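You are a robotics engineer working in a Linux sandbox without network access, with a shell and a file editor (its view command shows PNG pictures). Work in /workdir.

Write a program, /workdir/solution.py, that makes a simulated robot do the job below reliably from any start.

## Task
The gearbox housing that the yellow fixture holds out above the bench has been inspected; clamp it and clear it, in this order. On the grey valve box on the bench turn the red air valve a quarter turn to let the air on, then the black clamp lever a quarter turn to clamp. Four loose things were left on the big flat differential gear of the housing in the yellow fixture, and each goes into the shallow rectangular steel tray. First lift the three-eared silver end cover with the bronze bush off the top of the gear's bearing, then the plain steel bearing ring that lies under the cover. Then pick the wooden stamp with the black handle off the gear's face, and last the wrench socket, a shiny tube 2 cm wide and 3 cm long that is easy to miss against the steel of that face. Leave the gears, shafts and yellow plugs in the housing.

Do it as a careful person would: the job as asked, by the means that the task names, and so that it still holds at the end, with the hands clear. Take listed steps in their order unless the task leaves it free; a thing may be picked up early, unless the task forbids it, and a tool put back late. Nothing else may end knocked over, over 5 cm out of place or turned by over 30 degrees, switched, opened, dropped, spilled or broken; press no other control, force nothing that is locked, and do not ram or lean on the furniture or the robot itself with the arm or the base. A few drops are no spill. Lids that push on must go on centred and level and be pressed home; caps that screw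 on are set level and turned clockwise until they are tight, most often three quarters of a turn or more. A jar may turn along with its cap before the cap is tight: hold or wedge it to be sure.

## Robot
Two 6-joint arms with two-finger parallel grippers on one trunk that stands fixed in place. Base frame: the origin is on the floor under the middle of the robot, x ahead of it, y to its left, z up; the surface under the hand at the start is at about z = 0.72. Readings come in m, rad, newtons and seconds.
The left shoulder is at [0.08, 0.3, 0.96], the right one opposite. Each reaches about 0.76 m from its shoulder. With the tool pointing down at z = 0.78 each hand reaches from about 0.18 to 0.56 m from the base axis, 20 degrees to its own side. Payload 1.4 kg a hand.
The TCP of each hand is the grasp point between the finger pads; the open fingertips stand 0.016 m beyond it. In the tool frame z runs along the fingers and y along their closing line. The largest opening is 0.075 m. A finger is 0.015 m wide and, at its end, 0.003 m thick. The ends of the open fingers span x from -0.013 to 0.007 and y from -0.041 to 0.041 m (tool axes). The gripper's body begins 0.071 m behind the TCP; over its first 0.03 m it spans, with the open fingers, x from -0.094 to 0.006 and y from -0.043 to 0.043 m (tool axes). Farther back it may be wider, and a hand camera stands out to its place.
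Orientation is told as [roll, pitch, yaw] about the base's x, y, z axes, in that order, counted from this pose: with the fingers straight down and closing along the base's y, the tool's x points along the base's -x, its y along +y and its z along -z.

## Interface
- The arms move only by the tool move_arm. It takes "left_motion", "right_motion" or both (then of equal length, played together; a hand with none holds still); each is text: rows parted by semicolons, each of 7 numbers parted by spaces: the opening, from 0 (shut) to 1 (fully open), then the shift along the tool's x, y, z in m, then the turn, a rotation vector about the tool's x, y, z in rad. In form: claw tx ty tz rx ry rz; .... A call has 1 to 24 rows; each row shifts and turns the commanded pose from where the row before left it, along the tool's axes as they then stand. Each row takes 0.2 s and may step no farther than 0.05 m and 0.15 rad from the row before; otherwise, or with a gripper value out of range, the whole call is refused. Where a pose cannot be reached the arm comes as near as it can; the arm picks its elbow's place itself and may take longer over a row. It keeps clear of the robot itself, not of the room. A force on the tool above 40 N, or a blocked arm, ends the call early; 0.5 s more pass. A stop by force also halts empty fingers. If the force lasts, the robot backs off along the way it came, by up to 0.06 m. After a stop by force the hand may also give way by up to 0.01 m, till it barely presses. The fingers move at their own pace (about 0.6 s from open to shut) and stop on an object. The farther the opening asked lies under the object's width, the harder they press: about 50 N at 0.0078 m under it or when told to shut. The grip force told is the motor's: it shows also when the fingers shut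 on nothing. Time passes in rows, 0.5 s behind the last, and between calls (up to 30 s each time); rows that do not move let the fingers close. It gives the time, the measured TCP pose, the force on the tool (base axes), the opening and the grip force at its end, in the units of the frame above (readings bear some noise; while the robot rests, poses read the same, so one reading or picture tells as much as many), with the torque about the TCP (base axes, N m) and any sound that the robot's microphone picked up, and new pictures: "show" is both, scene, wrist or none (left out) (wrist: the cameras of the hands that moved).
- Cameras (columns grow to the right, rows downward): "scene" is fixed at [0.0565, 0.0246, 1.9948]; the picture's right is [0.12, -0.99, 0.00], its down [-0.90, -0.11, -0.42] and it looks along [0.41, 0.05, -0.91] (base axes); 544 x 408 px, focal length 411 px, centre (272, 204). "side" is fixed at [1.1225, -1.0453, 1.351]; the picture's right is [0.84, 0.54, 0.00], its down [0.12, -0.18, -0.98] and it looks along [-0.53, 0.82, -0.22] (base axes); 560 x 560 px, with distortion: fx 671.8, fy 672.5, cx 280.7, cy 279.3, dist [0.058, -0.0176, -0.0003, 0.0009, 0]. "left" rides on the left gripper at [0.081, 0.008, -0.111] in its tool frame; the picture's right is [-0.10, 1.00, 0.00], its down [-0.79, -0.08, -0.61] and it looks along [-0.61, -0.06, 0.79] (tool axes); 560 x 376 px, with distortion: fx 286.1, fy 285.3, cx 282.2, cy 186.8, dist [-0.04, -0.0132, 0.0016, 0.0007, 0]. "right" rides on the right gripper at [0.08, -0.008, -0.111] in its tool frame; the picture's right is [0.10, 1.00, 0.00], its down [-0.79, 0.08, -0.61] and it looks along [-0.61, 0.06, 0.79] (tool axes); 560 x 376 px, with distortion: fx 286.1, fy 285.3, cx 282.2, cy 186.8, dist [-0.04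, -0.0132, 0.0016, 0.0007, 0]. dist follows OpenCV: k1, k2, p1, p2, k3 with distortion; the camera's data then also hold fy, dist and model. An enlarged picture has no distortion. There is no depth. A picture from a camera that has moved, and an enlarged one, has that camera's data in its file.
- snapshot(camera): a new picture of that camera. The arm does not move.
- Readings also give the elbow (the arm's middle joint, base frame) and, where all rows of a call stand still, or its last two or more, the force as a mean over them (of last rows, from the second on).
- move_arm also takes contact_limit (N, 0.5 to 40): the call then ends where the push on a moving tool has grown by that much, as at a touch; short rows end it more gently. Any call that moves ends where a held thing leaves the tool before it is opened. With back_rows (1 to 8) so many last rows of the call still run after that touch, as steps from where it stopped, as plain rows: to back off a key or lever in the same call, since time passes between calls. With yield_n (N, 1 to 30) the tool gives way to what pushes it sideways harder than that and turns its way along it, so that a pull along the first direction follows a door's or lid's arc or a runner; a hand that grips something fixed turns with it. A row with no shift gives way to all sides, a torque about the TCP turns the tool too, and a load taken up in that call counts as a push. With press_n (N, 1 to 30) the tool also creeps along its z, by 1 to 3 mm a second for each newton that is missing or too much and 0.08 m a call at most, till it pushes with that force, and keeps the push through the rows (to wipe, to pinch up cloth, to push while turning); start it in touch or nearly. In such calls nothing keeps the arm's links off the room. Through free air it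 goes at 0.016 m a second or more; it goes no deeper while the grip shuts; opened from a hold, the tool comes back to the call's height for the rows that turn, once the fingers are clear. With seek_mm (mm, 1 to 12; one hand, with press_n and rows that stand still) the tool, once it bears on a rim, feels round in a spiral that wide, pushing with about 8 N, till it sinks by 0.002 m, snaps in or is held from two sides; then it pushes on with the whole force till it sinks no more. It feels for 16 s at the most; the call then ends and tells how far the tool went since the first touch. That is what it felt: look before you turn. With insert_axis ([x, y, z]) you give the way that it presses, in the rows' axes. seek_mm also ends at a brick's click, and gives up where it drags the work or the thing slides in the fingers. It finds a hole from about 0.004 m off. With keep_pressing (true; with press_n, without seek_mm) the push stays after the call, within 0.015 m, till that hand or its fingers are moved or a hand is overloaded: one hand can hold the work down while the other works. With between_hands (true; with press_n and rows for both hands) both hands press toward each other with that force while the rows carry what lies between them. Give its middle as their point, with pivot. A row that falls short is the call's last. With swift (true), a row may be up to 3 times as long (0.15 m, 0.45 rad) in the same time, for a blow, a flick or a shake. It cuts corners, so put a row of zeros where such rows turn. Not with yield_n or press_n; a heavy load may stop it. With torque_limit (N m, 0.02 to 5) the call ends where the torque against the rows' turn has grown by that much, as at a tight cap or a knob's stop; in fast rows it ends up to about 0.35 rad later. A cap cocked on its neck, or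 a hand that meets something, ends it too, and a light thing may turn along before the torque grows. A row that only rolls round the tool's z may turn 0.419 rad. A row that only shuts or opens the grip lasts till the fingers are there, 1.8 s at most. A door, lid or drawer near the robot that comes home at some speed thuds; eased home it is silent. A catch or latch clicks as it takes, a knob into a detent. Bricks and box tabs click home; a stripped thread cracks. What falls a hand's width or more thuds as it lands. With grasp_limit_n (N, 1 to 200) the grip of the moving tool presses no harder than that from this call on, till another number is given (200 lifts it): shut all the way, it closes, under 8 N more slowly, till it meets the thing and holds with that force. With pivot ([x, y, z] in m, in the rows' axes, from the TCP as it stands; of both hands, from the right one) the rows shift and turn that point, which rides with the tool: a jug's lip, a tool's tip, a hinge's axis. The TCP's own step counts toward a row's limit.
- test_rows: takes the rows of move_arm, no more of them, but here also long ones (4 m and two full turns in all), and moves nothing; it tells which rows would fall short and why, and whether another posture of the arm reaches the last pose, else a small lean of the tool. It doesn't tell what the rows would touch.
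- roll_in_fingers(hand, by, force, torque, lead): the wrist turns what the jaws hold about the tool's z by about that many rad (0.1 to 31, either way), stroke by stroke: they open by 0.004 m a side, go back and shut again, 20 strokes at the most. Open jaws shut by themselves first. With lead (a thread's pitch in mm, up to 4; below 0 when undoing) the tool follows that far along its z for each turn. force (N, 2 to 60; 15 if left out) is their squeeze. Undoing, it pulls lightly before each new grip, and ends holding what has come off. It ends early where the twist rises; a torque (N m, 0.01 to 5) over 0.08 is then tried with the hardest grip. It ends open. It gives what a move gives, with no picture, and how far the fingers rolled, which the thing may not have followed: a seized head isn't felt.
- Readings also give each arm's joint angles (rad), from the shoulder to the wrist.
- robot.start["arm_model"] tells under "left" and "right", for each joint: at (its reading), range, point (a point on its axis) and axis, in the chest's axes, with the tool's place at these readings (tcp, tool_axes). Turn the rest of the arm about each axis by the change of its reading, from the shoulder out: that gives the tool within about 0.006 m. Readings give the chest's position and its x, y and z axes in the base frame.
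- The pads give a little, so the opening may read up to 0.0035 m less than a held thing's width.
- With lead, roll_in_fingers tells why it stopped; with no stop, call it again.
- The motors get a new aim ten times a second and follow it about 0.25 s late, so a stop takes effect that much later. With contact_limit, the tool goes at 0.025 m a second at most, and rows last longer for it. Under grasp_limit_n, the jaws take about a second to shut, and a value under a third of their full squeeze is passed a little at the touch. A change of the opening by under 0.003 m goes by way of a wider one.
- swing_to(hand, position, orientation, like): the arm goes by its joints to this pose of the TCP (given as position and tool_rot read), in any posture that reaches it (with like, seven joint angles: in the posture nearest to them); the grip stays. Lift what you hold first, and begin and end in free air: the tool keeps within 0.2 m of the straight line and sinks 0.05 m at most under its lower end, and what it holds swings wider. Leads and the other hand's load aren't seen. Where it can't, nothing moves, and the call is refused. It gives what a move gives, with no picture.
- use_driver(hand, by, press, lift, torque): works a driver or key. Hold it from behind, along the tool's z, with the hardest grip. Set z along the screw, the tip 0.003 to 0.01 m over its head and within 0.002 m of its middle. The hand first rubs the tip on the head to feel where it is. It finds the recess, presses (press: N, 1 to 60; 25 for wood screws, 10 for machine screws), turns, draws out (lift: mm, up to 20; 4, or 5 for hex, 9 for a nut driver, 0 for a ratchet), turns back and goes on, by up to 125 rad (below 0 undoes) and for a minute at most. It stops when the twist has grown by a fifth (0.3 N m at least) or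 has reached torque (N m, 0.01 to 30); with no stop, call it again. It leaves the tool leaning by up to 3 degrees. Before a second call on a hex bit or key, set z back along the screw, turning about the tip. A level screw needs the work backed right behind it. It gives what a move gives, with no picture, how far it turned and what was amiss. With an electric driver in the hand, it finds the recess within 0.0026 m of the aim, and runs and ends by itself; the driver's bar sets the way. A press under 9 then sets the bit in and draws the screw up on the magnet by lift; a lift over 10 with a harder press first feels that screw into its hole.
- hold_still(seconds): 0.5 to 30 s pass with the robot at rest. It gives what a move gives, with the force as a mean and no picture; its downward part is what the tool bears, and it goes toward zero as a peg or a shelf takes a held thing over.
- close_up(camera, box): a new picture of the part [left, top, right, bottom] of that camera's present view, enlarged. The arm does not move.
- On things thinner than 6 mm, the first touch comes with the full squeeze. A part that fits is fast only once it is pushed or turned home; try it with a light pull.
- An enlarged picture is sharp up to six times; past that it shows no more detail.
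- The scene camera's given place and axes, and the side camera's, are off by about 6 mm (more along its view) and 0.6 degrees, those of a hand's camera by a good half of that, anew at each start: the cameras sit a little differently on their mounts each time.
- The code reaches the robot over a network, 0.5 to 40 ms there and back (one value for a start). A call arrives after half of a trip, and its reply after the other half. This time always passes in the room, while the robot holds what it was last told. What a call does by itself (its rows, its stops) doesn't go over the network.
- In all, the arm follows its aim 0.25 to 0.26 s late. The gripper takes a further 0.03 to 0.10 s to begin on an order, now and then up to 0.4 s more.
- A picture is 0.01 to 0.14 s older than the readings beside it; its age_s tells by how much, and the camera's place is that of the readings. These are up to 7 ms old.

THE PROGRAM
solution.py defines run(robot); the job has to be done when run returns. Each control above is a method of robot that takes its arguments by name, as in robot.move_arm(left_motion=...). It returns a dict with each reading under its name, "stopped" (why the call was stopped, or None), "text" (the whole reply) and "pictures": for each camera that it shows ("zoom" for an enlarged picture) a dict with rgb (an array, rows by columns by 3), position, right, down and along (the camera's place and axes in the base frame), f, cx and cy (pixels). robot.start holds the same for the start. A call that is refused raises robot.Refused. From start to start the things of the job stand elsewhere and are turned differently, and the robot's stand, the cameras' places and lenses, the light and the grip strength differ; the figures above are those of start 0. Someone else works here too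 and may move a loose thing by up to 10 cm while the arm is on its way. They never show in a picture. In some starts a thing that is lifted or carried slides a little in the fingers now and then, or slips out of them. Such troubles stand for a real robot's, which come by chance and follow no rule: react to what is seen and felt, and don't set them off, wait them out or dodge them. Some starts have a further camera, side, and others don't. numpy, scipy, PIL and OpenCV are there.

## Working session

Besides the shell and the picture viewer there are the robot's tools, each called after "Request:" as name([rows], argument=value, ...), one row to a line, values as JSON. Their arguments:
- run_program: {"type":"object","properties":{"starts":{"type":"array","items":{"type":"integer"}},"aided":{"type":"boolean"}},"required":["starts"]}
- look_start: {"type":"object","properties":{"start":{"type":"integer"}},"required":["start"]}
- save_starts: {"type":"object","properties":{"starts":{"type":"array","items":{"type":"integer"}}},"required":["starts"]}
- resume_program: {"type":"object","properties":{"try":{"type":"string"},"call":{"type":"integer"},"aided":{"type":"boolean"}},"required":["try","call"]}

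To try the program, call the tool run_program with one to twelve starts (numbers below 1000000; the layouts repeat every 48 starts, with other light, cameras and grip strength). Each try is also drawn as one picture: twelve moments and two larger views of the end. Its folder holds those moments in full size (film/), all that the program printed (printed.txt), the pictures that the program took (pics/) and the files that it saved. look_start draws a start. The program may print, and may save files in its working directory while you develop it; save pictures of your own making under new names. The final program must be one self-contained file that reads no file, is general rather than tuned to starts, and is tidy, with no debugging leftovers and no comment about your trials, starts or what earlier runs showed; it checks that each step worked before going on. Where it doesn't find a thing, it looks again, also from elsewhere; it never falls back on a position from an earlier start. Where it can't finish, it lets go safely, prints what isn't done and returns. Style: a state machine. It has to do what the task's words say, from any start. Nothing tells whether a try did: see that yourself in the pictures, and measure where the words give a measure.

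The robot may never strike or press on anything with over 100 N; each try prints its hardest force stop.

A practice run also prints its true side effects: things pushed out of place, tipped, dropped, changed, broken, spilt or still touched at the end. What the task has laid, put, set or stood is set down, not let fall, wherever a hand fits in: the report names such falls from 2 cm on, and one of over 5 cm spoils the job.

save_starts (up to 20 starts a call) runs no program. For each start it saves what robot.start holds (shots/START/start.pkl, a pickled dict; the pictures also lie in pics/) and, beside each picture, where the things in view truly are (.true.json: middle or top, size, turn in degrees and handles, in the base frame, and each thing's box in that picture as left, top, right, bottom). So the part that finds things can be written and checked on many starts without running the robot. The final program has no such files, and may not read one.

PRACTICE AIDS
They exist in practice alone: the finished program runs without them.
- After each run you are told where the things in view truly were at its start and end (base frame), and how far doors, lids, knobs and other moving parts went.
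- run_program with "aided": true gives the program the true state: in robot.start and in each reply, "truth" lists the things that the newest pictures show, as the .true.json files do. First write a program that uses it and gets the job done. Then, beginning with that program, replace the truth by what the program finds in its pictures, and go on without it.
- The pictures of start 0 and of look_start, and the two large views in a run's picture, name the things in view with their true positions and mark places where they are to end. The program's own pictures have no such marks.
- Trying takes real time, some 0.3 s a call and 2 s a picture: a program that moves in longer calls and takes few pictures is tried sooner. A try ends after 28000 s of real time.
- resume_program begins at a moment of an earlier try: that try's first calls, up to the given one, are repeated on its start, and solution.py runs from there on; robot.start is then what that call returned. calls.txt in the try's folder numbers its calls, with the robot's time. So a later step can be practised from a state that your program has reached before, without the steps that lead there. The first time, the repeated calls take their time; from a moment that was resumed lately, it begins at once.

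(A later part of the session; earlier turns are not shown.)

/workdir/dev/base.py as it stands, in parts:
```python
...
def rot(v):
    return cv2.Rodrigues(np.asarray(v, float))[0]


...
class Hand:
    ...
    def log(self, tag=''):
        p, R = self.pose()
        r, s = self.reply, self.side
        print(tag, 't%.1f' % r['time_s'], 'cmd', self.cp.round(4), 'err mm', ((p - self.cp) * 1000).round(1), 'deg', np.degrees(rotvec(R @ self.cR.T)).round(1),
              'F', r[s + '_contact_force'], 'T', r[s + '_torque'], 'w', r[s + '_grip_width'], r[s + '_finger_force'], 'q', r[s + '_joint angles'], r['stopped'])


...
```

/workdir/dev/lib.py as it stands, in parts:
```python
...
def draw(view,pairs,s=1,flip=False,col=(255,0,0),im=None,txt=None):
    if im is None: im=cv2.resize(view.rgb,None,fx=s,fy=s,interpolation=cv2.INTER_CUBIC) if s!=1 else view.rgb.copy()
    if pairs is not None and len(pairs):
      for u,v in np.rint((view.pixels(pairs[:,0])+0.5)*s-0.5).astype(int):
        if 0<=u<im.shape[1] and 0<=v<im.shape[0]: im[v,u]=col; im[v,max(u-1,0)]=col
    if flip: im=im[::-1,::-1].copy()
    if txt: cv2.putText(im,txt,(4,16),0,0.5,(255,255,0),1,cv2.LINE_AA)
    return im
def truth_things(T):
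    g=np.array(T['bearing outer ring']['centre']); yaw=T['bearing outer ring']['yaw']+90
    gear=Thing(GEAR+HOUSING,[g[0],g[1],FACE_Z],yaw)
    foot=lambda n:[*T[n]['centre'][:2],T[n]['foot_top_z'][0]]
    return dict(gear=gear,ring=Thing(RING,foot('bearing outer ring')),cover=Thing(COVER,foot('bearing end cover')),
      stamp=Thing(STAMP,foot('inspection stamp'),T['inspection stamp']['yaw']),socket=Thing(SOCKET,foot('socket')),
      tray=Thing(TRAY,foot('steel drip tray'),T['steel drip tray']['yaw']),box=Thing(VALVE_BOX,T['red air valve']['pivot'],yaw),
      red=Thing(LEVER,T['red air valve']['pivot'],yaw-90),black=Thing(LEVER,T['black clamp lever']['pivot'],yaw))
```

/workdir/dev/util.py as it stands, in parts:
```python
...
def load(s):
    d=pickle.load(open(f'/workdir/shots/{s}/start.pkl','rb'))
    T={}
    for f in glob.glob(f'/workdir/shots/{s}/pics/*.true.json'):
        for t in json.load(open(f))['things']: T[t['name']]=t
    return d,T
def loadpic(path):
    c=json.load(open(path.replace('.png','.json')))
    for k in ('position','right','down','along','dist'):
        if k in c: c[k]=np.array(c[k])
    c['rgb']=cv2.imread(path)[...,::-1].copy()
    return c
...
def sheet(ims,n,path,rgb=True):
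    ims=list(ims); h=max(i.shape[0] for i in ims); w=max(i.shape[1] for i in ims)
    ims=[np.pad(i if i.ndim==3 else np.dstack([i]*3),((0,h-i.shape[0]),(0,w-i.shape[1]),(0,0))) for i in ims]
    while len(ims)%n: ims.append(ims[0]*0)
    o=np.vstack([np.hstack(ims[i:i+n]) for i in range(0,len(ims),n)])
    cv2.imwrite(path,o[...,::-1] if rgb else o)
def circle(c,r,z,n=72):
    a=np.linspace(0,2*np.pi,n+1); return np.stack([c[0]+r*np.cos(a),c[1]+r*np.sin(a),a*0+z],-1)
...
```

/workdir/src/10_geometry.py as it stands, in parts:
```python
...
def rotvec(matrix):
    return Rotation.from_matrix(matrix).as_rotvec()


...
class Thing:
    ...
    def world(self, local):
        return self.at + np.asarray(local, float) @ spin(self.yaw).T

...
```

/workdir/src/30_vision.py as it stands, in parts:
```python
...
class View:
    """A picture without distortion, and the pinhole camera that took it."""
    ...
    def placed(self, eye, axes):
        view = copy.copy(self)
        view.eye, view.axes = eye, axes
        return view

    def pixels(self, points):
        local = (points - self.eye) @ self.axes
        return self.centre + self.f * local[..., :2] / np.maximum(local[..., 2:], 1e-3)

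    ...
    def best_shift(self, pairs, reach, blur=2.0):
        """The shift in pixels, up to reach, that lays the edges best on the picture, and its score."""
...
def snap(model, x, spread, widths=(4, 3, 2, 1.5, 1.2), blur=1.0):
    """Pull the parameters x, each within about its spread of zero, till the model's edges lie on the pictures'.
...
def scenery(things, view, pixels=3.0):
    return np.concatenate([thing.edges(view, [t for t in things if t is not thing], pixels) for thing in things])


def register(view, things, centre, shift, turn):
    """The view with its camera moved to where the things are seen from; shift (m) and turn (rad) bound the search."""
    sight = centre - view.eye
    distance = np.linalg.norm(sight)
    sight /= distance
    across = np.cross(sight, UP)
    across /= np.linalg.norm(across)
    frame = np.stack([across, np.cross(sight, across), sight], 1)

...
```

View /tmp/v/a.png

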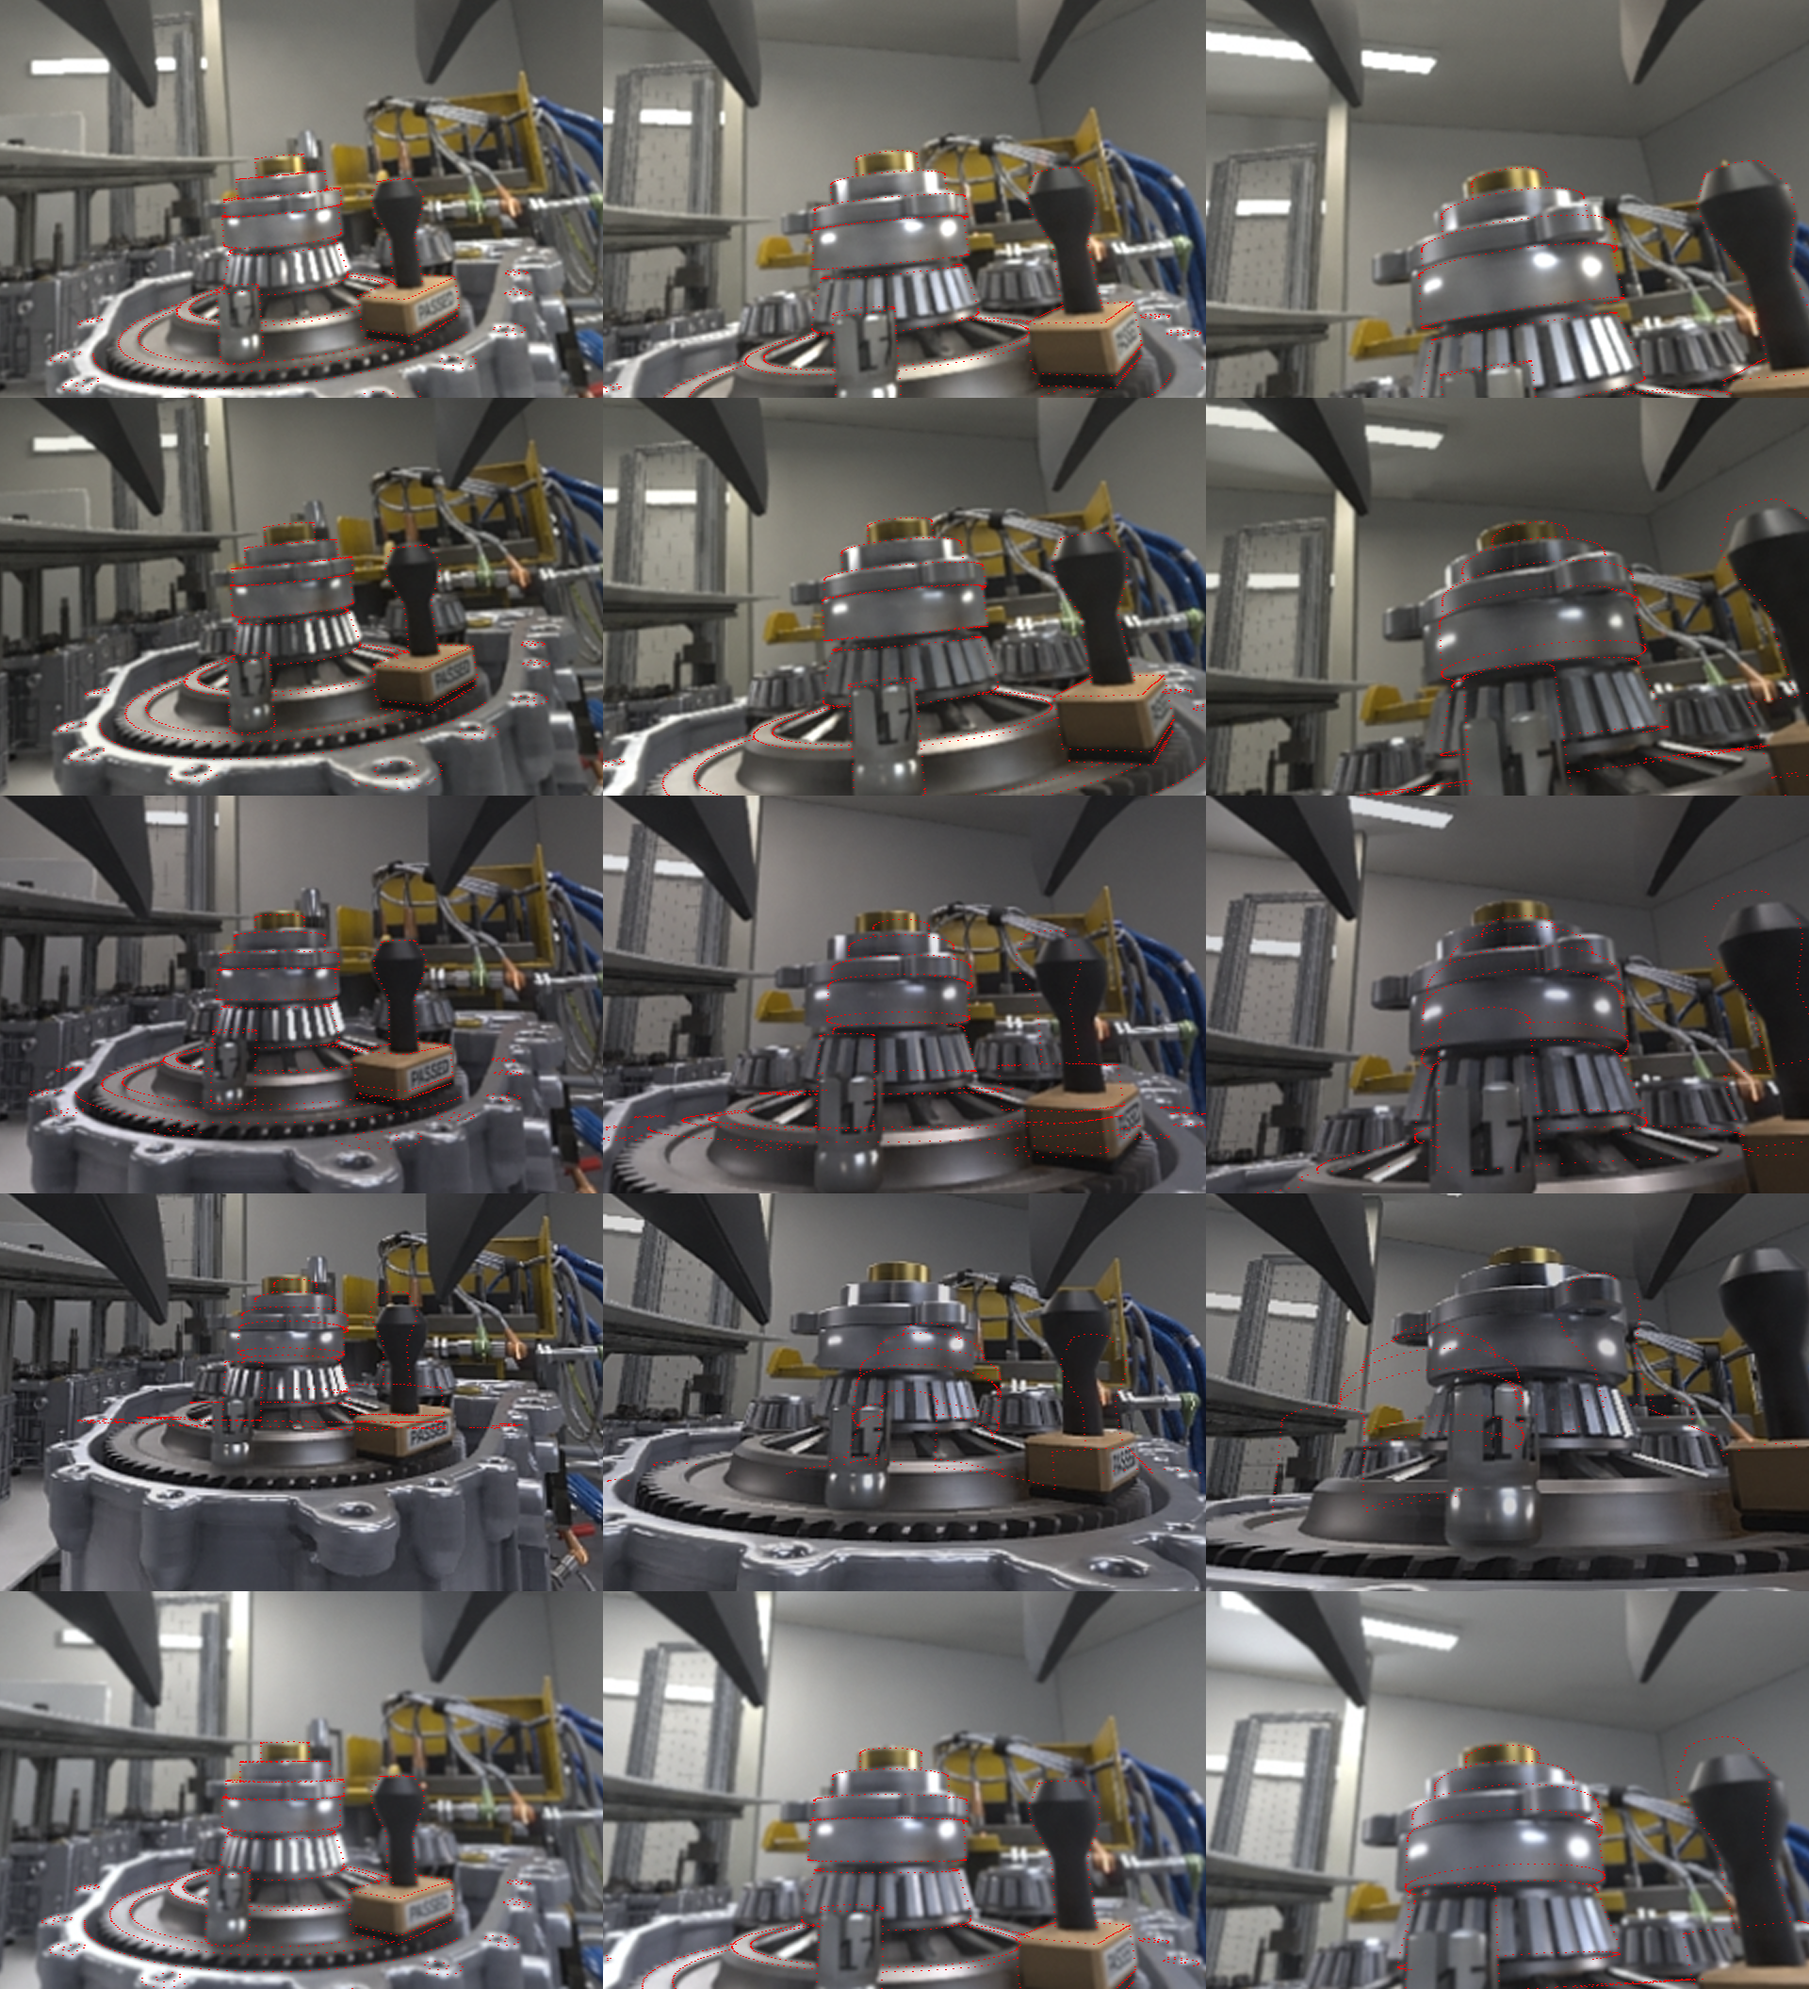

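```bash
cd /workdir; python - <<'E'
s=open('src/30_vision.py').read()
a=s.index('def register')
s=s[:a]+'''def register(view, things, pivot, shift, turn):
    """The view with its camera moved to where the things are seen from, and the score of that fit.

    The camera may be off by about shift (m) and, about the pivot, by about turn (rad)."""
    def moved(x):
        turned = rot(view.axes @ x[3:])
        return view.placed(pivot + x[:3] + turned @ (view.eye - pivot), turned @ view.axes)

    step = 0.06
    count = round(2.6 * turn / step)
    pairs = scenery(things, view, 5.0)
    guesses = []
    for cell in itertools.product(range(-count, count + 1), repeat=3):
        if np.linalg.norm(cell) <= count + 0.5:
            x = np.r_[0, 0, 0, np.array(cell) * step]
            offset, score = moved(x).best_shift(pairs, view.f * step * 0.8)
            x[3:5] += np.array([offset[1], -offset[0]]) / view.f * 0.7
            guesses.append((score, x))
    spread = np.repeat([shift, turn], 3)
    fits = []
    for _, x in sorted(guesses, key=lambda g: -g[0])[:4]:
        pairs = scenery(things, moved(x), 5.0)
        x, _ = snap(lambda y: [(moved(y), pairs)], x, spread, (4, 3, 2))
        fits.append((moved(x).score(pairs, 1.3), x))
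    x = max(fits, key=lambda f: f[0])[1]
    pairs = scenery(things, moved(x))
    x, _ = snap(lambda y: [(moved(y), pairs)], x, spread, (2, 1.5, 1.2, 1.2))
    return moved(x), moved(x).score(pairs), x
'''
open('src/30_vision.py','w').write(s)
E
cd dev; cat > t1.py <<'E'
from lib import *
ims=[]
CAM=np.array([0.081,0.008,-0.111]); CA=np.array([[-0.10, 1.00, 0.00],[-0.79, -0.08, -0.61],[-0.61, -0.06, 0.79]]).T
for s in (0,2,6,8,34):
    d,T=load(s); W=truth_things(T); things=[W[k] for k in ('gear','ring','cover','stamp','socket')]
    for x in sorted(glob.glob(f'../runs/009_start{s}/pics/*_left.png'))[1:4]:
        v=View(loadpic(x)); t=time.time()
        tcp=v.eye-v.axes@CA.T@CAM
        w,sc,y=register(v,things,tcp,0.008,0.07)
        print(s,x[-12:],'%.2f'%sc,(y[:3]*1000).round(1),((w.eye-v.eye)*1000).round(1),np.degrees(rotvec(w.axes@v.axes.T)).round(1),'%.1fs'%(time.time()-t),flush=True)
        ims.append(draw(w,scenery(things,w),s=2,flip=True)[330:,240:880])
sheet(ims,3,'/tmp/v/a.png')
E
python -m cProfile -s tottime t1.py | head -40
```

```text
0 005_left.png 0.38 [-6.6  0.2 -4. ] [-6.4  3.5 -0.3] [ 1.   1.3 -1.3] 1.0s
0 008_left.png 0.34 [-5.2 -0.1 -4.4] [-5.9  2.2  0.5] [ 1.4  1.7 -0.6] 1.1s
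0 010_left.png 0.33 [-2.9 -1.2 -5.6] [-5.9 -1.3 -0.6] [1.8 1.7 1.1] 1.3s
2 005_left.png 0.41 [  8.1   0.1 -11.7] [ 6.6  1.7 -2.7] [ 1.7  3.5 -0.3] 0.9s
2 008_left.png 0.30 [  4.3  -0.6 -11.5] [-2.6 -6.4 -0.4] [1.9 4.5 3.5] 1.2s
2 010_left.png 0.08 [-6.1  7.3 -0.7] [-7.6 15.4 10.3] [9.4 0.4 1. ] 1.4s
6 005_left.png 0.40 [ 10.1  -4.7 -16.4] [ 7.8 -4.3 -5.1] [-1.5  5.5 -0.5] 1.1s
6 008_left.png 0.20 [ -3.8  12.4 -10.2] [-5.5 16.6  0.6] [-0.9  5.8 -2.4] 1.3s
6 010_left.png 0.15 [11.  -8.9 -0.9] [  5.  -21.   -0.6] [-3.9  2.   4. ] 1.7s
8 005_left.png 0.27 [-6.1 -2.   0.3] [ -0.1  -5.9 -20. ] [-6.1 -7.4 -0.3] 1.0s
8 008_left.png 0.13 [ 4.3 12.4 -1.4] [ 11.2  12.6 -15.2] [ 3.  -8.8  1.4] 1.5s
8 010_left.png 0.17 [-2.3 11.9 -0.5] [ -3.9  -8.5 -11.7] [-7.7 -2.5  5.8] 1.5s
34 005_left.png 0.36 [-5.2  0.3 -6.6] [-7.1 -1.7 -1.3] [-3.4  3.4  0.1] 0.9s
34 008_left.png 0.34 [-1.5 -0.8 -5.9] [-5.6 -3.3  1.5] [-2.5  4.9  0.3] 1.2s
34 010_left.png 0.14 [-3.6  0.4 -0.9] [-20.1  -5.4  30.1] [ 7.2 12.   6. ] 1.5s
         1845173 function calls (1830334 primitive calls) in 23.007 seconds

   Ordered by: internal time

   ncalls  tottime  percall  cumtime  percall filename:lineno(function)
    15225   11.457    0.001   12.447    0.001 10_geometry.py:70(distance)
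    22455    1.157    0.000    1.157    0.000 {method 'reduce' of 'numpy.ufunc' objects}
     8610    0.931    0.000    0.931    0.000 30_vision.py:30(pixels)
    35070    0.925    0.000    0.925    0.000 {built-in method numpy._core._multiarray_umath.interp}
      810    0.673    0.001    1.601    0.002 30_vision.py:41(field)
     2685    0.600    0.000    2.282    0.001 30_vision.py:71(best_shift)
       75    0.574    0.008    2.803    0.037 30_vision.py:86(snap)
     3150    0.413    0.000    0.543    0.000 10_geometry.py:96(local)
      810    0.370    0.000    0.370    0.000 {remap}
     2685    0.273    0.000    0.327    0.000 numeric.py:1002(tensordot)
      795    0.264    0.000    1.787    0.002 30_vision.py:58(responses)
        1    0.263    0.263    0.263    0.263 {imwrite}
    11623    0.242    0.000    0.242    0.000 {Rodrigues}
     6615    0.240    0.000    0.937    0.000 10_geometry.py:79(sample_line)
     4200    0.224    0.000    0.852    0.000 30_vision.py:51(lines)
     9416    0.213    0.000    0.291    0.000 _index_tricks_impl.py:344(__getitem__)
      525    0.212    0.000   15.291    0.029 10_geometry.py:103(edges)
       90    0.209    0.002    0.209    0.002 {GaussianBlur}
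     3480    0.140    0.000    0.239    0.000 30_vision.py:38(shows)
     1719    0.138    0.000    0.138    0.000 {method 'copy' of 'numpy.ndarray' objects}
```

```bash
cd /workdir/dev; cat > t4.py <<'E'
from lib import *
rows={}
ims=[]
for s in range(48):
    d,T=load(s); W=truth_things(T)
    for cam in ('scene','side'):
        v=View(d['pictures'][cam]); tone=np.log(cv2.GaussianBlur(v.rgb.astype(np.float32),(0,0),0.7)+15)
        ch=np.stack([tone[...,0]-tone[...,1],tone[...,1]-tone[...,2],tone.mean(2)],-1); ch-=np.median(ch.reshape(-1,3),0)
        for n,p,key in (('wood',W['stamp'].world([0,0,.012]),1),('bronze',W['cover'].world([0,0,.027]),1),('red',W['red'].world([.03,0,.03]),0),('black',W['black'].world([.03,0,.03]),2),('knob',W['stamp'].world([0,0,.06]),2)):
            u,w=np.rint(v.pixels(p)).astype(int)
            pa=ch[max(w-7,0):w+8,max(u-7,0):u+8].reshape(-1,3)
            if len(pa)<50: continue
            o=np.argsort(pa[:,key]*(1 if key==2 else -1))[:12]
            rows.setdefault((cam,n),[]).append(np.median(pa[o],0))
for k,r in rows.items(): print(k,len(r),np.percentile(r,[5,50,95],axis=0).T.round(2).tolist())
E
python t4.py; python - <<'E'
import sys; sys.path.insert(0,'/workdir/dev')
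from lib import *
ims=[]
for s in (0,15,34):
    d,T=load(s); W=truth_things(T)
    x=sorted(glob.glob(f'/workdir/runs/010_start{s}/pics/*_zoom.png'))[5]
    v=View(loadpic(x)); things=[W[k] for k in ('box','red','black')]
    pairs=scenery(things,v,3); sh,sc=v.best_shift(pairs,60); v.centre=v.centre+sh
    g=W['box'].at; k=3
    Y,X=np.meshgrid(np.arange(50*k,-230*k,-1)/k/1000,np.arange(110*k,-90*k,-1)/k/1000)
    uv=v.pixels(g+np.stack([X,Y,X*0],-1)).astype(np.float32)
    im=cv2.remap(v.rgb,uv[...,0],uv[...,1],cv2.INTER_CUBIC)
    for y in range(-220,50,20):
        for x in range(-80,110,20): cv2.circle(im,((50-y)*k,(110-x)*k),1,(255,255,0),-1)
    for y in range(-200,50,40): cv2.putText(im,str(y),((50-y)*k-10,14),0,0.45,(255,255,0),1)
    for x in range(-80,110,40): cv2.putText(im,str(x),(2,(110-x)*k+4),0,0.45,(255,255,0),1)
    if s: ims+=[im,draw(v,pairs,s=1.5)[:600]]
sheet(ims,2,'/tmp/v/a.png')
E
```

```text
('scene', 'wood') 48 [[0.18, 0.2, 0.2], [0.28, 0.31, 0.32], [-0.0, 0.21, 0.34]]
('scene', 'bronze') 48 [[0.12, 0.14, 0.16], [0.39, 0.43, 0.49], [-0.81, -0.67, -0.26]]
('scene', 'red') 48 [[0.45, 0.69, 0.75], [0.03, 0.06, 0.07], [-0.26, -0.11, 0.08]]
('scene', 'black') 48 [[-0.01, -0.0, 0.01], [-0.01, 0.0, 0.01], [-0.89, -0.69, -0.41]]
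('scene', 'knob') 48 [[0.02, 0.04, 0.1], [-0.0, 0.02, 0.1], [-0.83, -0.71, -0.62]]
('side', 'wood') 48 [[0.19, 0.21, 0.22], [0.29, 0.33, 0.35], [-0.24, -0.15, -0.04]]
('side', 'bronze') 48 [[0.13, 0.15, 0.17], [0.4, 0.45, 0.49], [-0.46, -0.34, -0.17]]
('side', 'red') 48 [[0.84, 0.88, 0.92], [0.07, 0.1, 0.11], [-0.39, -0.26, -0.17]]
('side', 'black') 48 [[-0.01, 0.0, 0.02], [-0.01, 0.0, 0.01], [-0.97, -0.87, -0.77]]
('side', 'knob') 48 [[0.0, 0.02, 0.04], [-0.01, 0.01, 0.03], [-1.13, -0.87, -0.78]]
```

View /tmp/v/a.png

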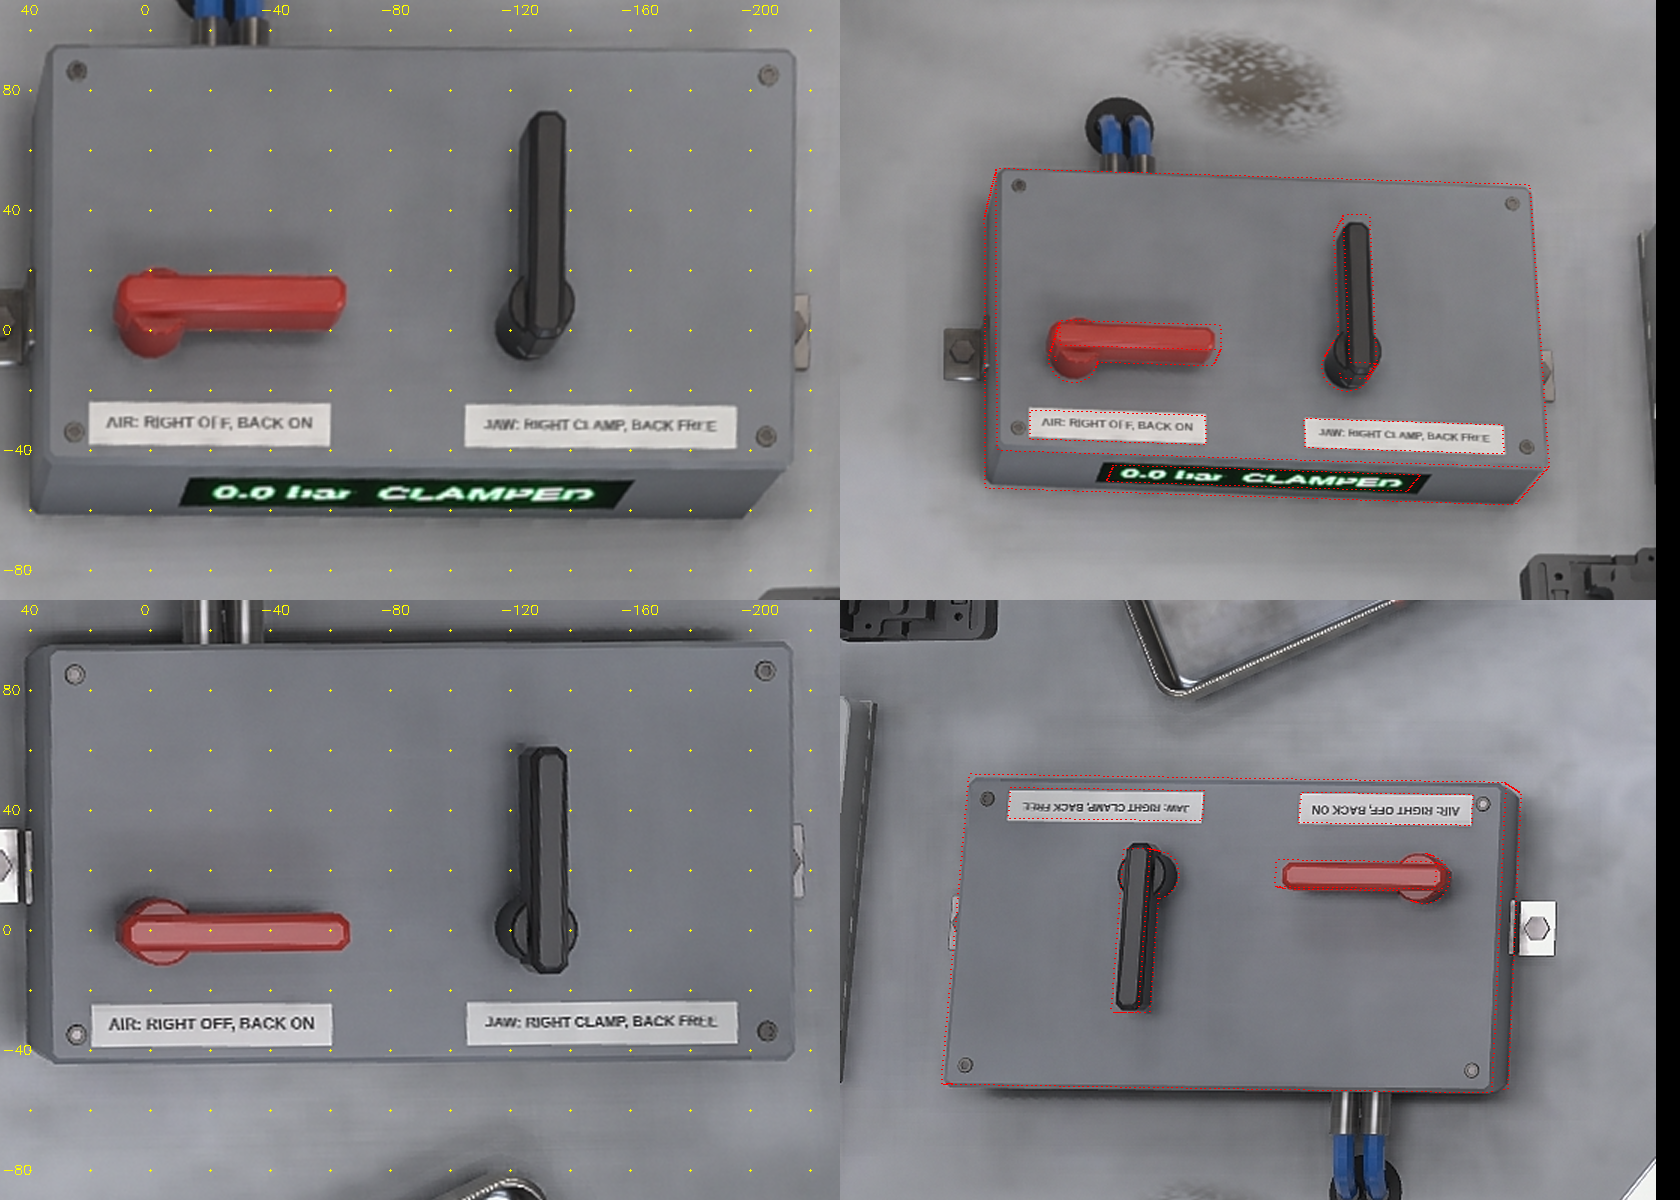

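```bash
cd /workdir; cat > src/10_geometry.py <<'E'
import copy
import itertools
import math

import cv2
import numpy as np
from scipy.spatial.transform import Rotation

UP = np.array([0.0, 0.0, 1.0])
TOOL_DOWN = np.diag([-1.0, 1.0, -1.0])


# ---------------------------------------------------------------- geometry

def rot(vector):
    return cv2.Rodrigues(np.asarray(vector, float))[0]


def rotvec(matrix):
    return Rotation.from_matrix(matrix).as_rotvec()


def level(angle):
    """The level unit vector at a heading in degrees."""
    return np.array([math.cos(math.radians(angle)), math.sin(math.radians(angle)), 0.0])


def bearing(vector):
    return math.degrees(math.atan2(vector[1], vector[0]))


def wrap(angle):
    return (angle + 180.0) % 360.0 - 180.0


def spin(angle):
    return rot(UP * math.radians(angle))


def attitude(heading, dip):
    """Tool axes: jaws level, fingers pointing along a heading and dipping below the horizon."""
    return spin(heading) @ rot([0.0, math.radians(dip - 90.0), 0.0]) @ TOOL_DOWN


def sample_line(line, spacing):
    """Evenly spaced points of a polyline, each with a second point a little farther on."""
    run = np.r_[0, np.cumsum(np.linalg.norm(np.diff(line, axis=0), axis=1))]
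    count = max(1, round(run[-1] / spacing))
    steps = (np.arange(count)[:, None] + 0.5) * run[-1] / count + [0.0, 3e-4]
    return np.stack([np.interp(steps, run, line[:, k]) for k in range(3)], -1)


class Solid:
    """An upright prism or cone, in millimetres: a rectangle grown by a radius that may taper from foot to top.

    `seen` names the edges that show in pictures: foot, top, sides."""

    def __init__(self, z, radius=0.0, half=(0, 0), at=(0, 0), seen='fts', tint=None, filled=True, turn=0, arc=(0, 360)):
        self.z, self.radius = np.broadcast_to(z, 2) / 1000.0, np.broadcast_to(radius, 2) / 1000.0
        self.half, self.at = np.array(half) / 1000.0, np.array(at) / 1000.0
        self.seen, self.tint, self.filled, self.axes = seen, tint, filled, spin(turn)[:2, :2]
        angles = np.radians(np.linspace(*arc, 73) + 0.01)
        rays = np.stack([np.cos(angles), np.sin(angles)], 1)
        self.loops = [np.c_[(np.sign(rays) * self.half + radius * rays) @ self.axes.T + self.at, np.full(73, height)]
                      for radius, height in zip(self.radius, self.z)]
        self.middle = np.r_[self.at, self.z.mean()]

    def edges(self, eye, spacing):
        foot, top = self.loops
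        shown = [line for line, key in zip(self.loops, 'ft') if key in self.seen]
        if 's' in self.seen:
            sight, middle = foot + top - 2 * eye, self.middle - eye
            spread = sight @ np.cross(middle, UP) / (sight @ middle)
            shown += [np.array([foot[i], top[i]]) for i in (spread.argmin(), spread.argmax())]
        return np.concatenate([sample_line(line, spacing) for line in shown])

    def distance(self, points):
        flat = np.abs((points[..., :2] - self.at) @ self.axes) - self.half
        x, y, z = flat[..., 0], flat[..., 1], points[..., 2]
        across = (np.hypot(np.maximum(x, 0), np.maximum(y, 0)) + np.minimum(np.maximum(x, y), 0)
                  - np.interp(z, self.z, self.radius))
        along = np.maximum(self.z[0] - z, z - self.z[1])
        return np.hypot(np.maximum(across, 0), np.maximum(along, 0)) + np.minimum(np.maximum(across, along), 0)


class Thing:
    """A shape standing upright somewhere; `at` is the origin of its solids."""

    def __init__(self, shape, at, yaw=0.0):
        self.shape, self.at, self.yaw = shape, np.array(at, float), float(yaw)

    def world(self, local):
        return self.at + np.asarray(local, float) @ spin(self.yaw).T

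    def local(self, points):
        return (points - self.at) @ spin(self.yaw)

    def distance(self, points):
        local = self.local(points)
        return np.min([s.distance(local) for s in self.shape if s.filled] + [np.ones(local.shape[:-1])], axis=0)

    def hides(self, points, eye):
        sight = (eye - points) / np.linalg.norm(eye - points, axis=1, keepdims=True)
        rays = self.local(points[:, None] + sight[:, None] * np.geomspace(0.002, 0.13, 20)[:, None])
        hidden = np.zeros(len(points), bool)
        for solid in self.shape:
            if solid.filled and solid.seen:
                near = np.abs(rays[..., 2] - solid.middle[2]) < np.ptp(solid.z) / 2
                hidden[np.nonzero(near)[0][solid.distance(rays[near]) < -0.0003]] = True
        return hidden

    def sketch(self, view, pixels):
        """Pairs of neighbouring points on the edges, with the tint and a spot inside the solid that each is on."""
        spacing = pixels * np.linalg.norm(self.at - view.eye) / view.f
        parts = [(solid, solid.edges(self.local(view.eye), spacing)) for solid in self.shape if solid.seen]
        return (self.world(np.concatenate([pairs for _, pairs in parts])),
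                np.array([solid.tint for solid, pairs in parts for _ in pairs]),
                self.world(np.concatenate([0.6 * pairs[:, 0] + 0.4 * solid.middle for solid, pairs in parts])))
E
cat > src/20_shapes.py <<'E'


# ---------------------------------------------------------------- shapes, in millimetres

def mark(z, radius=0.0, half=(0, 0), at=(0, 0), **more):
    """An outline that shows in pictures and takes no room."""
    return Solid(z, radius, half, at, seen='t', filled=False, **more)


BENCH_Z = 0.72
FACE_Z = 1.161
BOX_HEIGHT = 0.055
SEAT = 0.040

GEAR = [Solid((-30, 0), 92, seen='t'), mark(0, 82), Solid((-1, 9), (65, 62), seen='t'), mark(9, 55),
        Solid((17, 20), 35.5, seen='fs'), Solid((20, 36), (35.5, 31), seen='ts'), Solid((9, 40), 27, seen='s')]
BOLTS = [(78, 106), (4, 115), (-46, 105), (-93, 68), (-113, -32), (-92, -74), (-41, -122), (3, -158)]
HOUSING = ([Solid((-200, -2), 111, seen=''), Solid((-20, -2), 15, (12, 0), (-117, 9), seen='', turn=-4),
            mark(-2, 104, arc=(90, 215)), mark(-2, 7, at=(-130, 9)), mark(-2, 15, at=(-129, 9), arc=(85, 265)),
            Solid((-200, -2), 1, (110, 45), (10, -120), seen='', turn=-42),
            Solid((-30, 30), 31, at=(55, -114), seen=''), Solid((-30, 26), 31, at=(131, 12), seen='')]
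           + [mark(-2, 4.5, at=bolt) for bolt in BOLTS]
           + [mark(-2, 9.5, at=bolt, arc=bearing(bolt) + np.array([-80, 80])) for bolt in BOLTS]
           + [Solid((-30, -2), 9.5, at=bolt, seen='') for bolt in BOLTS])
RING = [Solid((0, 16), 34.3)]
COVER = [Solid((0, 9), 35), Solid((9, 20), 27), Solid((20, 31), 14.7, tint='tan')]
STAMP = [Solid((0, 3.5), 0, (24, 12), seen='f'), Solid((3.5, 18), 1, (24, 12), tint='tan'),
         Solid((18, 41), (7, 6.2), seen='s', tint='black'), Solid((41, 54), (6.2, 12.3), seen='s', tint='black'),
         Solid((54, 60), (12.3, 13), seen='s'), Solid((60, 68), (13, 8.3), seen='ts')]
SOCKET = [Solid((0, 28), 9.5)]
TRAY = [Solid((0, 25), 12, (73, 93), filled=False, seen='t'), mark(2, 6, (73, 93))]
VALVE_BOX = [Solid((-55, 0), 3, (66, 121), (25, -90)), mark(0, 0, (7.5, 40), (-31.5, -20)),
             mark(0, 0, (7.5, 45), (-31.5, -150)), Solid((-41, -11), 0, (0, 75), (-45.5, -90), filled=False)]


def lever(tint):
    return [Solid((0, 22), 10.5, seen='fs', tint=tint), Solid((14, 32), 2, (33.5, 3.5), (26, 0), tint=tint)]
E
cat > src/30_vision.py <<'E'


# ---------------------------------------------------------------- pictures and model fitting

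class View:
    """A picture without distortion, and the pinhole camera that took it."""

    def __init__(self, picture):
        self.eye = np.array(picture['position'], float)
        u, _, vt = np.linalg.svd(np.stack([picture[k] for k in ('right', 'down', 'along')], 1))
        self.axes = u @ vt
        self.f = float(picture['f'])
        self.centre = np.array([picture['cx'], picture['cy']]) - 0.5
        self.rgb = np.ascontiguousarray(picture['rgb'])
        self.size = np.array(self.rgb.shape[1::-1])
        if picture.get('dist') is not None:
            ideal = np.array([[self.f, 0, self.centre[0]], [0, self.f, self.centre[1]], [0, 0, 1]])
            real = ideal.copy()
            real[1, 1] = picture.get('fy', self.f)
            maps = cv2.initUndistortRectifyMap(real, np.array(picture['dist'], float), None, ideal,
                                               tuple(self.size), cv2.CV_32FC1)
            self.rgb = cv2.remap(self.rgb, *maps, cv2.INTER_CUBIC, borderMode=cv2.BORDER_REPLICATE)
        self.tone = np.log(self.rgb.astype(np.float32) + 15)
        self.tone -= np.median(self.tone - self.tone.mean(2, keepdims=True), axis=(0, 1)) + np.median(self.tone)
        self.maps = {}

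    def placed(self, eye, axes):
        view = copy.copy(self)
        view.eye, view.axes = eye, axes
        return view

    def pixels(self, points):
        local = (points - self.eye) @ self.axes
        return self.centre + self.f * local[..., :2] / np.maximum(local[..., 2:], 1e-3)

    def on_plane(self, pixels, z):
        rays = np.concatenate([(pixels - self.centre) / self.f, np.ones_like(pixels[..., :1])], -1) @ self.axes.T
        return self.eye + rays * (z - self.eye[2]) / rays[..., 2:]

    def shows(self, points, border=2):
        pixels = self.pixels(points)
        return ((pixels > border) & (pixels < self.size - 1 - border)).all(-1)

    def edge_map(self, blur):
        """Edge strength, evened out over the picture, as a vector at twice the edge's angle."""
        if blur not in self.maps:
            tone = cv2.GaussianBlur(self.tone, (0, 0), 1.0)
            du, dv = cv2.Sobel(tone, -1, 1, 0) / 8, cv2.Sobel(tone, -1, 0, 1) / 8
            power = (du * du + dv * dv).mean(2)
            scale = cv2.GaussianBlur(power, (0, 0), 2.5) + 0.5 * power + 0.012 ** 2
            field = np.dstack([(dv * dv - du * du).mean(2) / scale, (-2 * du * dv).mean(2) / scale])
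            self.maps[blur] = cv2.GaussianBlur(field, (0, 0), blur) if blur else field
        return self.maps[blur]

    def tint_map(self, tint):
        """From 0 to 1: how much each pixel has that colour."""
        if tint not in self.maps:
            red, green, blue = cv2.split(cv2.GaussianBlur(self.tone, (0, 0), 0.7))
            self.maps[tint] = {
                'tan': np.exp(-((red - green - 0.19) / 0.12) ** 2 - ((green - blue - 0.42) / 0.24) ** 2),
                'red': np.clip((red - green - np.abs(green - blue) - 0.15) / 0.3, 0, 1),
                'black': np.clip((-np.maximum(red, blue) - 0.15) / 0.5, 0, 1)}[tint]
        return self.maps[tint]


class Sketch:
    """What a view would show of some things, to be scored for many trial moves of them at once."""

    def __init__(self, view, things, others=(), pixels=3.0, most=600):
        pairs, tints, spots = map(np.concatenate, zip(*(thing.sketch(view, pixels) for thing in things)))
        free = ~np.any([thing.hides(pairs[:, 0], view.eye) for thing in (*things, *others)] + [tints == 0], axis=0)
        kept = np.nonzero(free)[0][::free.sum() // most + 1]
        self.view, self.pairs = view, pairs[kept]
        self.spots = {tint: spots[kept][tints[kept] == tint] for tint in sorted(set(tints[kept]) - {None})}

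    def scores(self, turns, shifts, blur=0):
        """Edge and tint scores when the things' points p go to turn @ p + shift."""
        view = self.view
        matrices = np.float32(view.axes.T @ turns)
        offsets = np.float32((shifts - view.eye) @ view.axes)[..., None]

        def project(points):
            local = matrices @ np.float32(points.T) + offsets
            scale = np.float32(view.f) / np.maximum(local[:, 2], 1e-3)
            return local[:, 0] * scale + np.float32(view.centre[0]), local[:, 1] * scale + np.float32(view.centre[1])

        if not len(self.pairs):
            return np.zeros((2, len(turns)))
        (u, v), (du, dv) = project(self.pairs[:, 0]), project(self.pairs[:, 1])
        du, dv = du - u, dv - v
        field = cv2.remap(view.edge_map(blur), u, v, cv2.INTER_LINEAR)
        edges = (field[..., 0] * (du * du - dv * dv) + field[..., 1] * 2 * du * dv) / (du * du + dv * dv + 1e-9)
        tints = [cv2.remap(view.tint_map(tint), *project(spots), cv2.INTER_LINEAR).mean(1)
                 for tint, spots in self.spots.items()]
        return np.array([edges.mean(1), np.mean(tints, axis=0) if tints else np.zeros(len(turns))])


class Fit:
    """The rigid move of sketched things that their views bear out best, found by differential evolution.

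    The move is a shift and a turn about the pivot, within about `spread` (x, y, z in m, then rad)."""

    def __init__(self, sketches, pivot, spread, samples=2000, pull=0.02, allowed=None):
        self.sketches, self.pivot, self.spread = sketches, np.array(pivot, float), np.array(spread, float)
        self.pull, self.allowed = pull, allowed
        random = np.random.default_rng(0)
        pool = random.uniform(-1, 1, (samples, 6))
        merits = np.concatenate([self.merits(part, 2.5) for part in np.array_split(pool, samples // 500 + 1)])
        size = 120 if samples > 1000 else 50
        pool = pool[np.argsort(-merits)[:size]]
        for blur, rounds, leaders in ((2.5, 12, size // 2), (1.2, 12, size // 4), (0, 22, size // 10)):
            merits = self.merits(pool, blur)
            for _ in range(rounds):
                leader = pool[random.choice(np.argsort(-merits)[:leaders], size)]
                stride = random.uniform(0.2, 0.9, (size, 1))
                near = np.argsort(np.linalg.norm((leader[:, None] - pool) * (self.spread > 0), axis=2), axis=1)
                a, b = pool[near[np.arange(size), random.integers(0, size // 4, (2, size))]]
                trials = leader + stride * (a - b) + random.normal(0, 0.004 * (blur + 0.3), (size, 6))
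                gains = self.merits(trials, blur)
                better = gains > merits
                pool[better], merits[better] = trials[better], gains[better]
        best = pool[merits.argmax()][None]
        (self.turn,), (self.shift,) = self.moves(best)
        self.edges, self.tint = np.mean([s.scores(*self.moves(best))[:, 0] for s in sketches], axis=0)

    def moves(self, trials):
        turns = Rotation.from_rotvec(trials[:, 3:] * self.spread[3:]).as_matrix()
        return turns, self.pivot - turns @ self.pivot + trials[:, :3] * self.spread[:3]

    def merits(self, trials, blur):
        edges, tints = np.mean([s.scores(*self.moves(trials), blur) for s in self.sketches], axis=0)
        merits = edges + (0.05 + 0.1 * blur) * tints - self.pull * (trials ** 2 * (self.spread > 0)).sum(1)
        if self.allowed:
            merits -= ~self.allowed(self.pivot + trials[:, :3] * self.spread[:3])
        return merits

    def carried(self, thing):
        return Thing(thing.shape, self.turn @ thing.at + self.shift, thing.yaw + bearing(self.turn[:, 0]))

    def undone(self, position, axes):
        """A camera's or hand's pose, moved the other way, so that the things may stay where they are."""
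        return self.turn.T @ (position - self.shift), self.turn.T @ axes
E
cd dev; python - <<'E'
s=open('lib.py').read()
s=s.replace("Thing(LEVER,T['red","Thing(lever('red'),T['red").replace("Thing(LEVER,T['black","Thing(lever('black'),T['black")
s+='''
def show(view,things,s=1,flip=False,txt=None,others=()):
    return draw(view,Sketch(view,things,others,2.0,3000).pairs,s,flip,txt=txt)
'''
open('lib.py','w').write(s)
E
cat > t1.py <<'E'
from lib import *
ims=[]
CAM=np.array([0.081,0.008,-0.111]); CA=np.array([[-0.10, 1.00, 0.00],[-0.79, -0.08, -0.61],[-0.61, -0.06, 0.79]]).T
for s in (0,2,6,8,34):
    d,T=load(s); W=truth_things(T); things=[W[k] for k in ('gear','ring','cover','stamp','socket')]
    for x in sorted(glob.glob(f'../runs/009_start{s}/pics/*_left.png'))[1:4]:
        v=View(loadpic(x)); t=time.time()
        tcp=v.eye-v.axes@CA.T@CAM
        w=v; p=tcp
        for spread,n,most in (([.025]*3+[.2]*3,20000,200),([.01]*3+[.04]*3,2000,600)):
            f=Fit([Sketch(w,things,most=most)],p,spread,n,pull=0.01)
            w=w.placed(*f.undone(w.eye,w.axes)); p=f.undone(p,w.axes)[0]
        print(s,x[-12:],'%.2f %.2f'%(f.edges,f.tint),((p-tcp)*1000).round(1),((w.eye-v.eye)*1000).round(1),np.degrees(rotvec(w.axes@v.axes.T)).round(1),'%.1fs'%(time.time()-t),flush=True)
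        ims.append(show(w,things,s=2,flip=True)[330:,240:880])
sheet(ims,3,'/tmp/v/a.png')
E
python t1.py
```

```text
0 005_left.png 0.38 0.71 [-6.6  1.7 -4.3] [-6.   5.7 -1.1] [ 0.8  1.2 -1.6] 1.2s
0 008_left.png 0.28 0.72 [-6.9  3.7 -7.6] [-4.9  7.7 -7.2] [-0.1  0.2 -2. ] 1.1s
0 010_left.png 0.14 0.64 [-5.1  2.9 -5.5] [-7.4  5.2  0.6] [ 1.4  2.5 -0.4] 1.2s
2 005_left.png 0.39 0.70 [  8.8   3.  -11.1] [ 7.7  6.4 -1.3] [ 1.8  3.8 -1.1] 1.0s
2 008_left.png 0.30 0.72 [ 12.2   2.1 -15.5] [12.4  6.4 -9.9] [ 0.6  2.5 -1.9] 1.0s
2 010_left.png 0.18 0.70 [ 13.3   0.3 -13.6] [10.   2.1 -6.2] [1.9 2.9 0.2] 1.2s
6 005_left.png 0.41 0.72 [  9.1  -5.7 -16.3] [ 6.5 -6.1 -4.8] [-1.5  5.6 -0.2] 1.7s
6 008_left.png 0.30 0.74 [ 11.   -6.  -17.6] [ 7.4 -6.6 -8.8] [-2.   5.4 -0.4] 1.2s
6 010_left.png 0.19 0.70 [  9.9  -0.9 -17.1] [ 4.5 -2.5 -9.2] [-1.3  4.8  0.1] 1.3s
8 005_left.png 0.40 0.72 [  5.8  -4.7 -29.9] [  1.4  -7.3 -11.1] [-2.2  9.   0.8] 1.1s
8 008_left.png 0.43 0.72 [ 10.1  -1.8 -31.7] [  3.8  -3.9 -16.7] [-2.8  8.8  0.1] 1.0s
8 010_left.png 0.37 0.68 [ 14.    4.6 -35.8] [  5.6   4.2 -20.4] [-1.7  8.9 -0.7] 1.4s
34 005_left.png 0.34 0.69 [-5.8 -3.6 -7.5] [-8.5 -8.9 -2.6] [-3.5  3.2  1.5] 1.0s
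34 008_left.png 0.22 0.72 [-1.  12.  -7.2] [ 1.6 20.4 -1.4] [-2.5  4.4 -5.3] 1.1s
34 010_left.png 0.12 0.62 [-4.3 -3.1 -9. ] [-12.2 -12.2  -3.3] [-1.9  3.9  3.7] 1.3s
```

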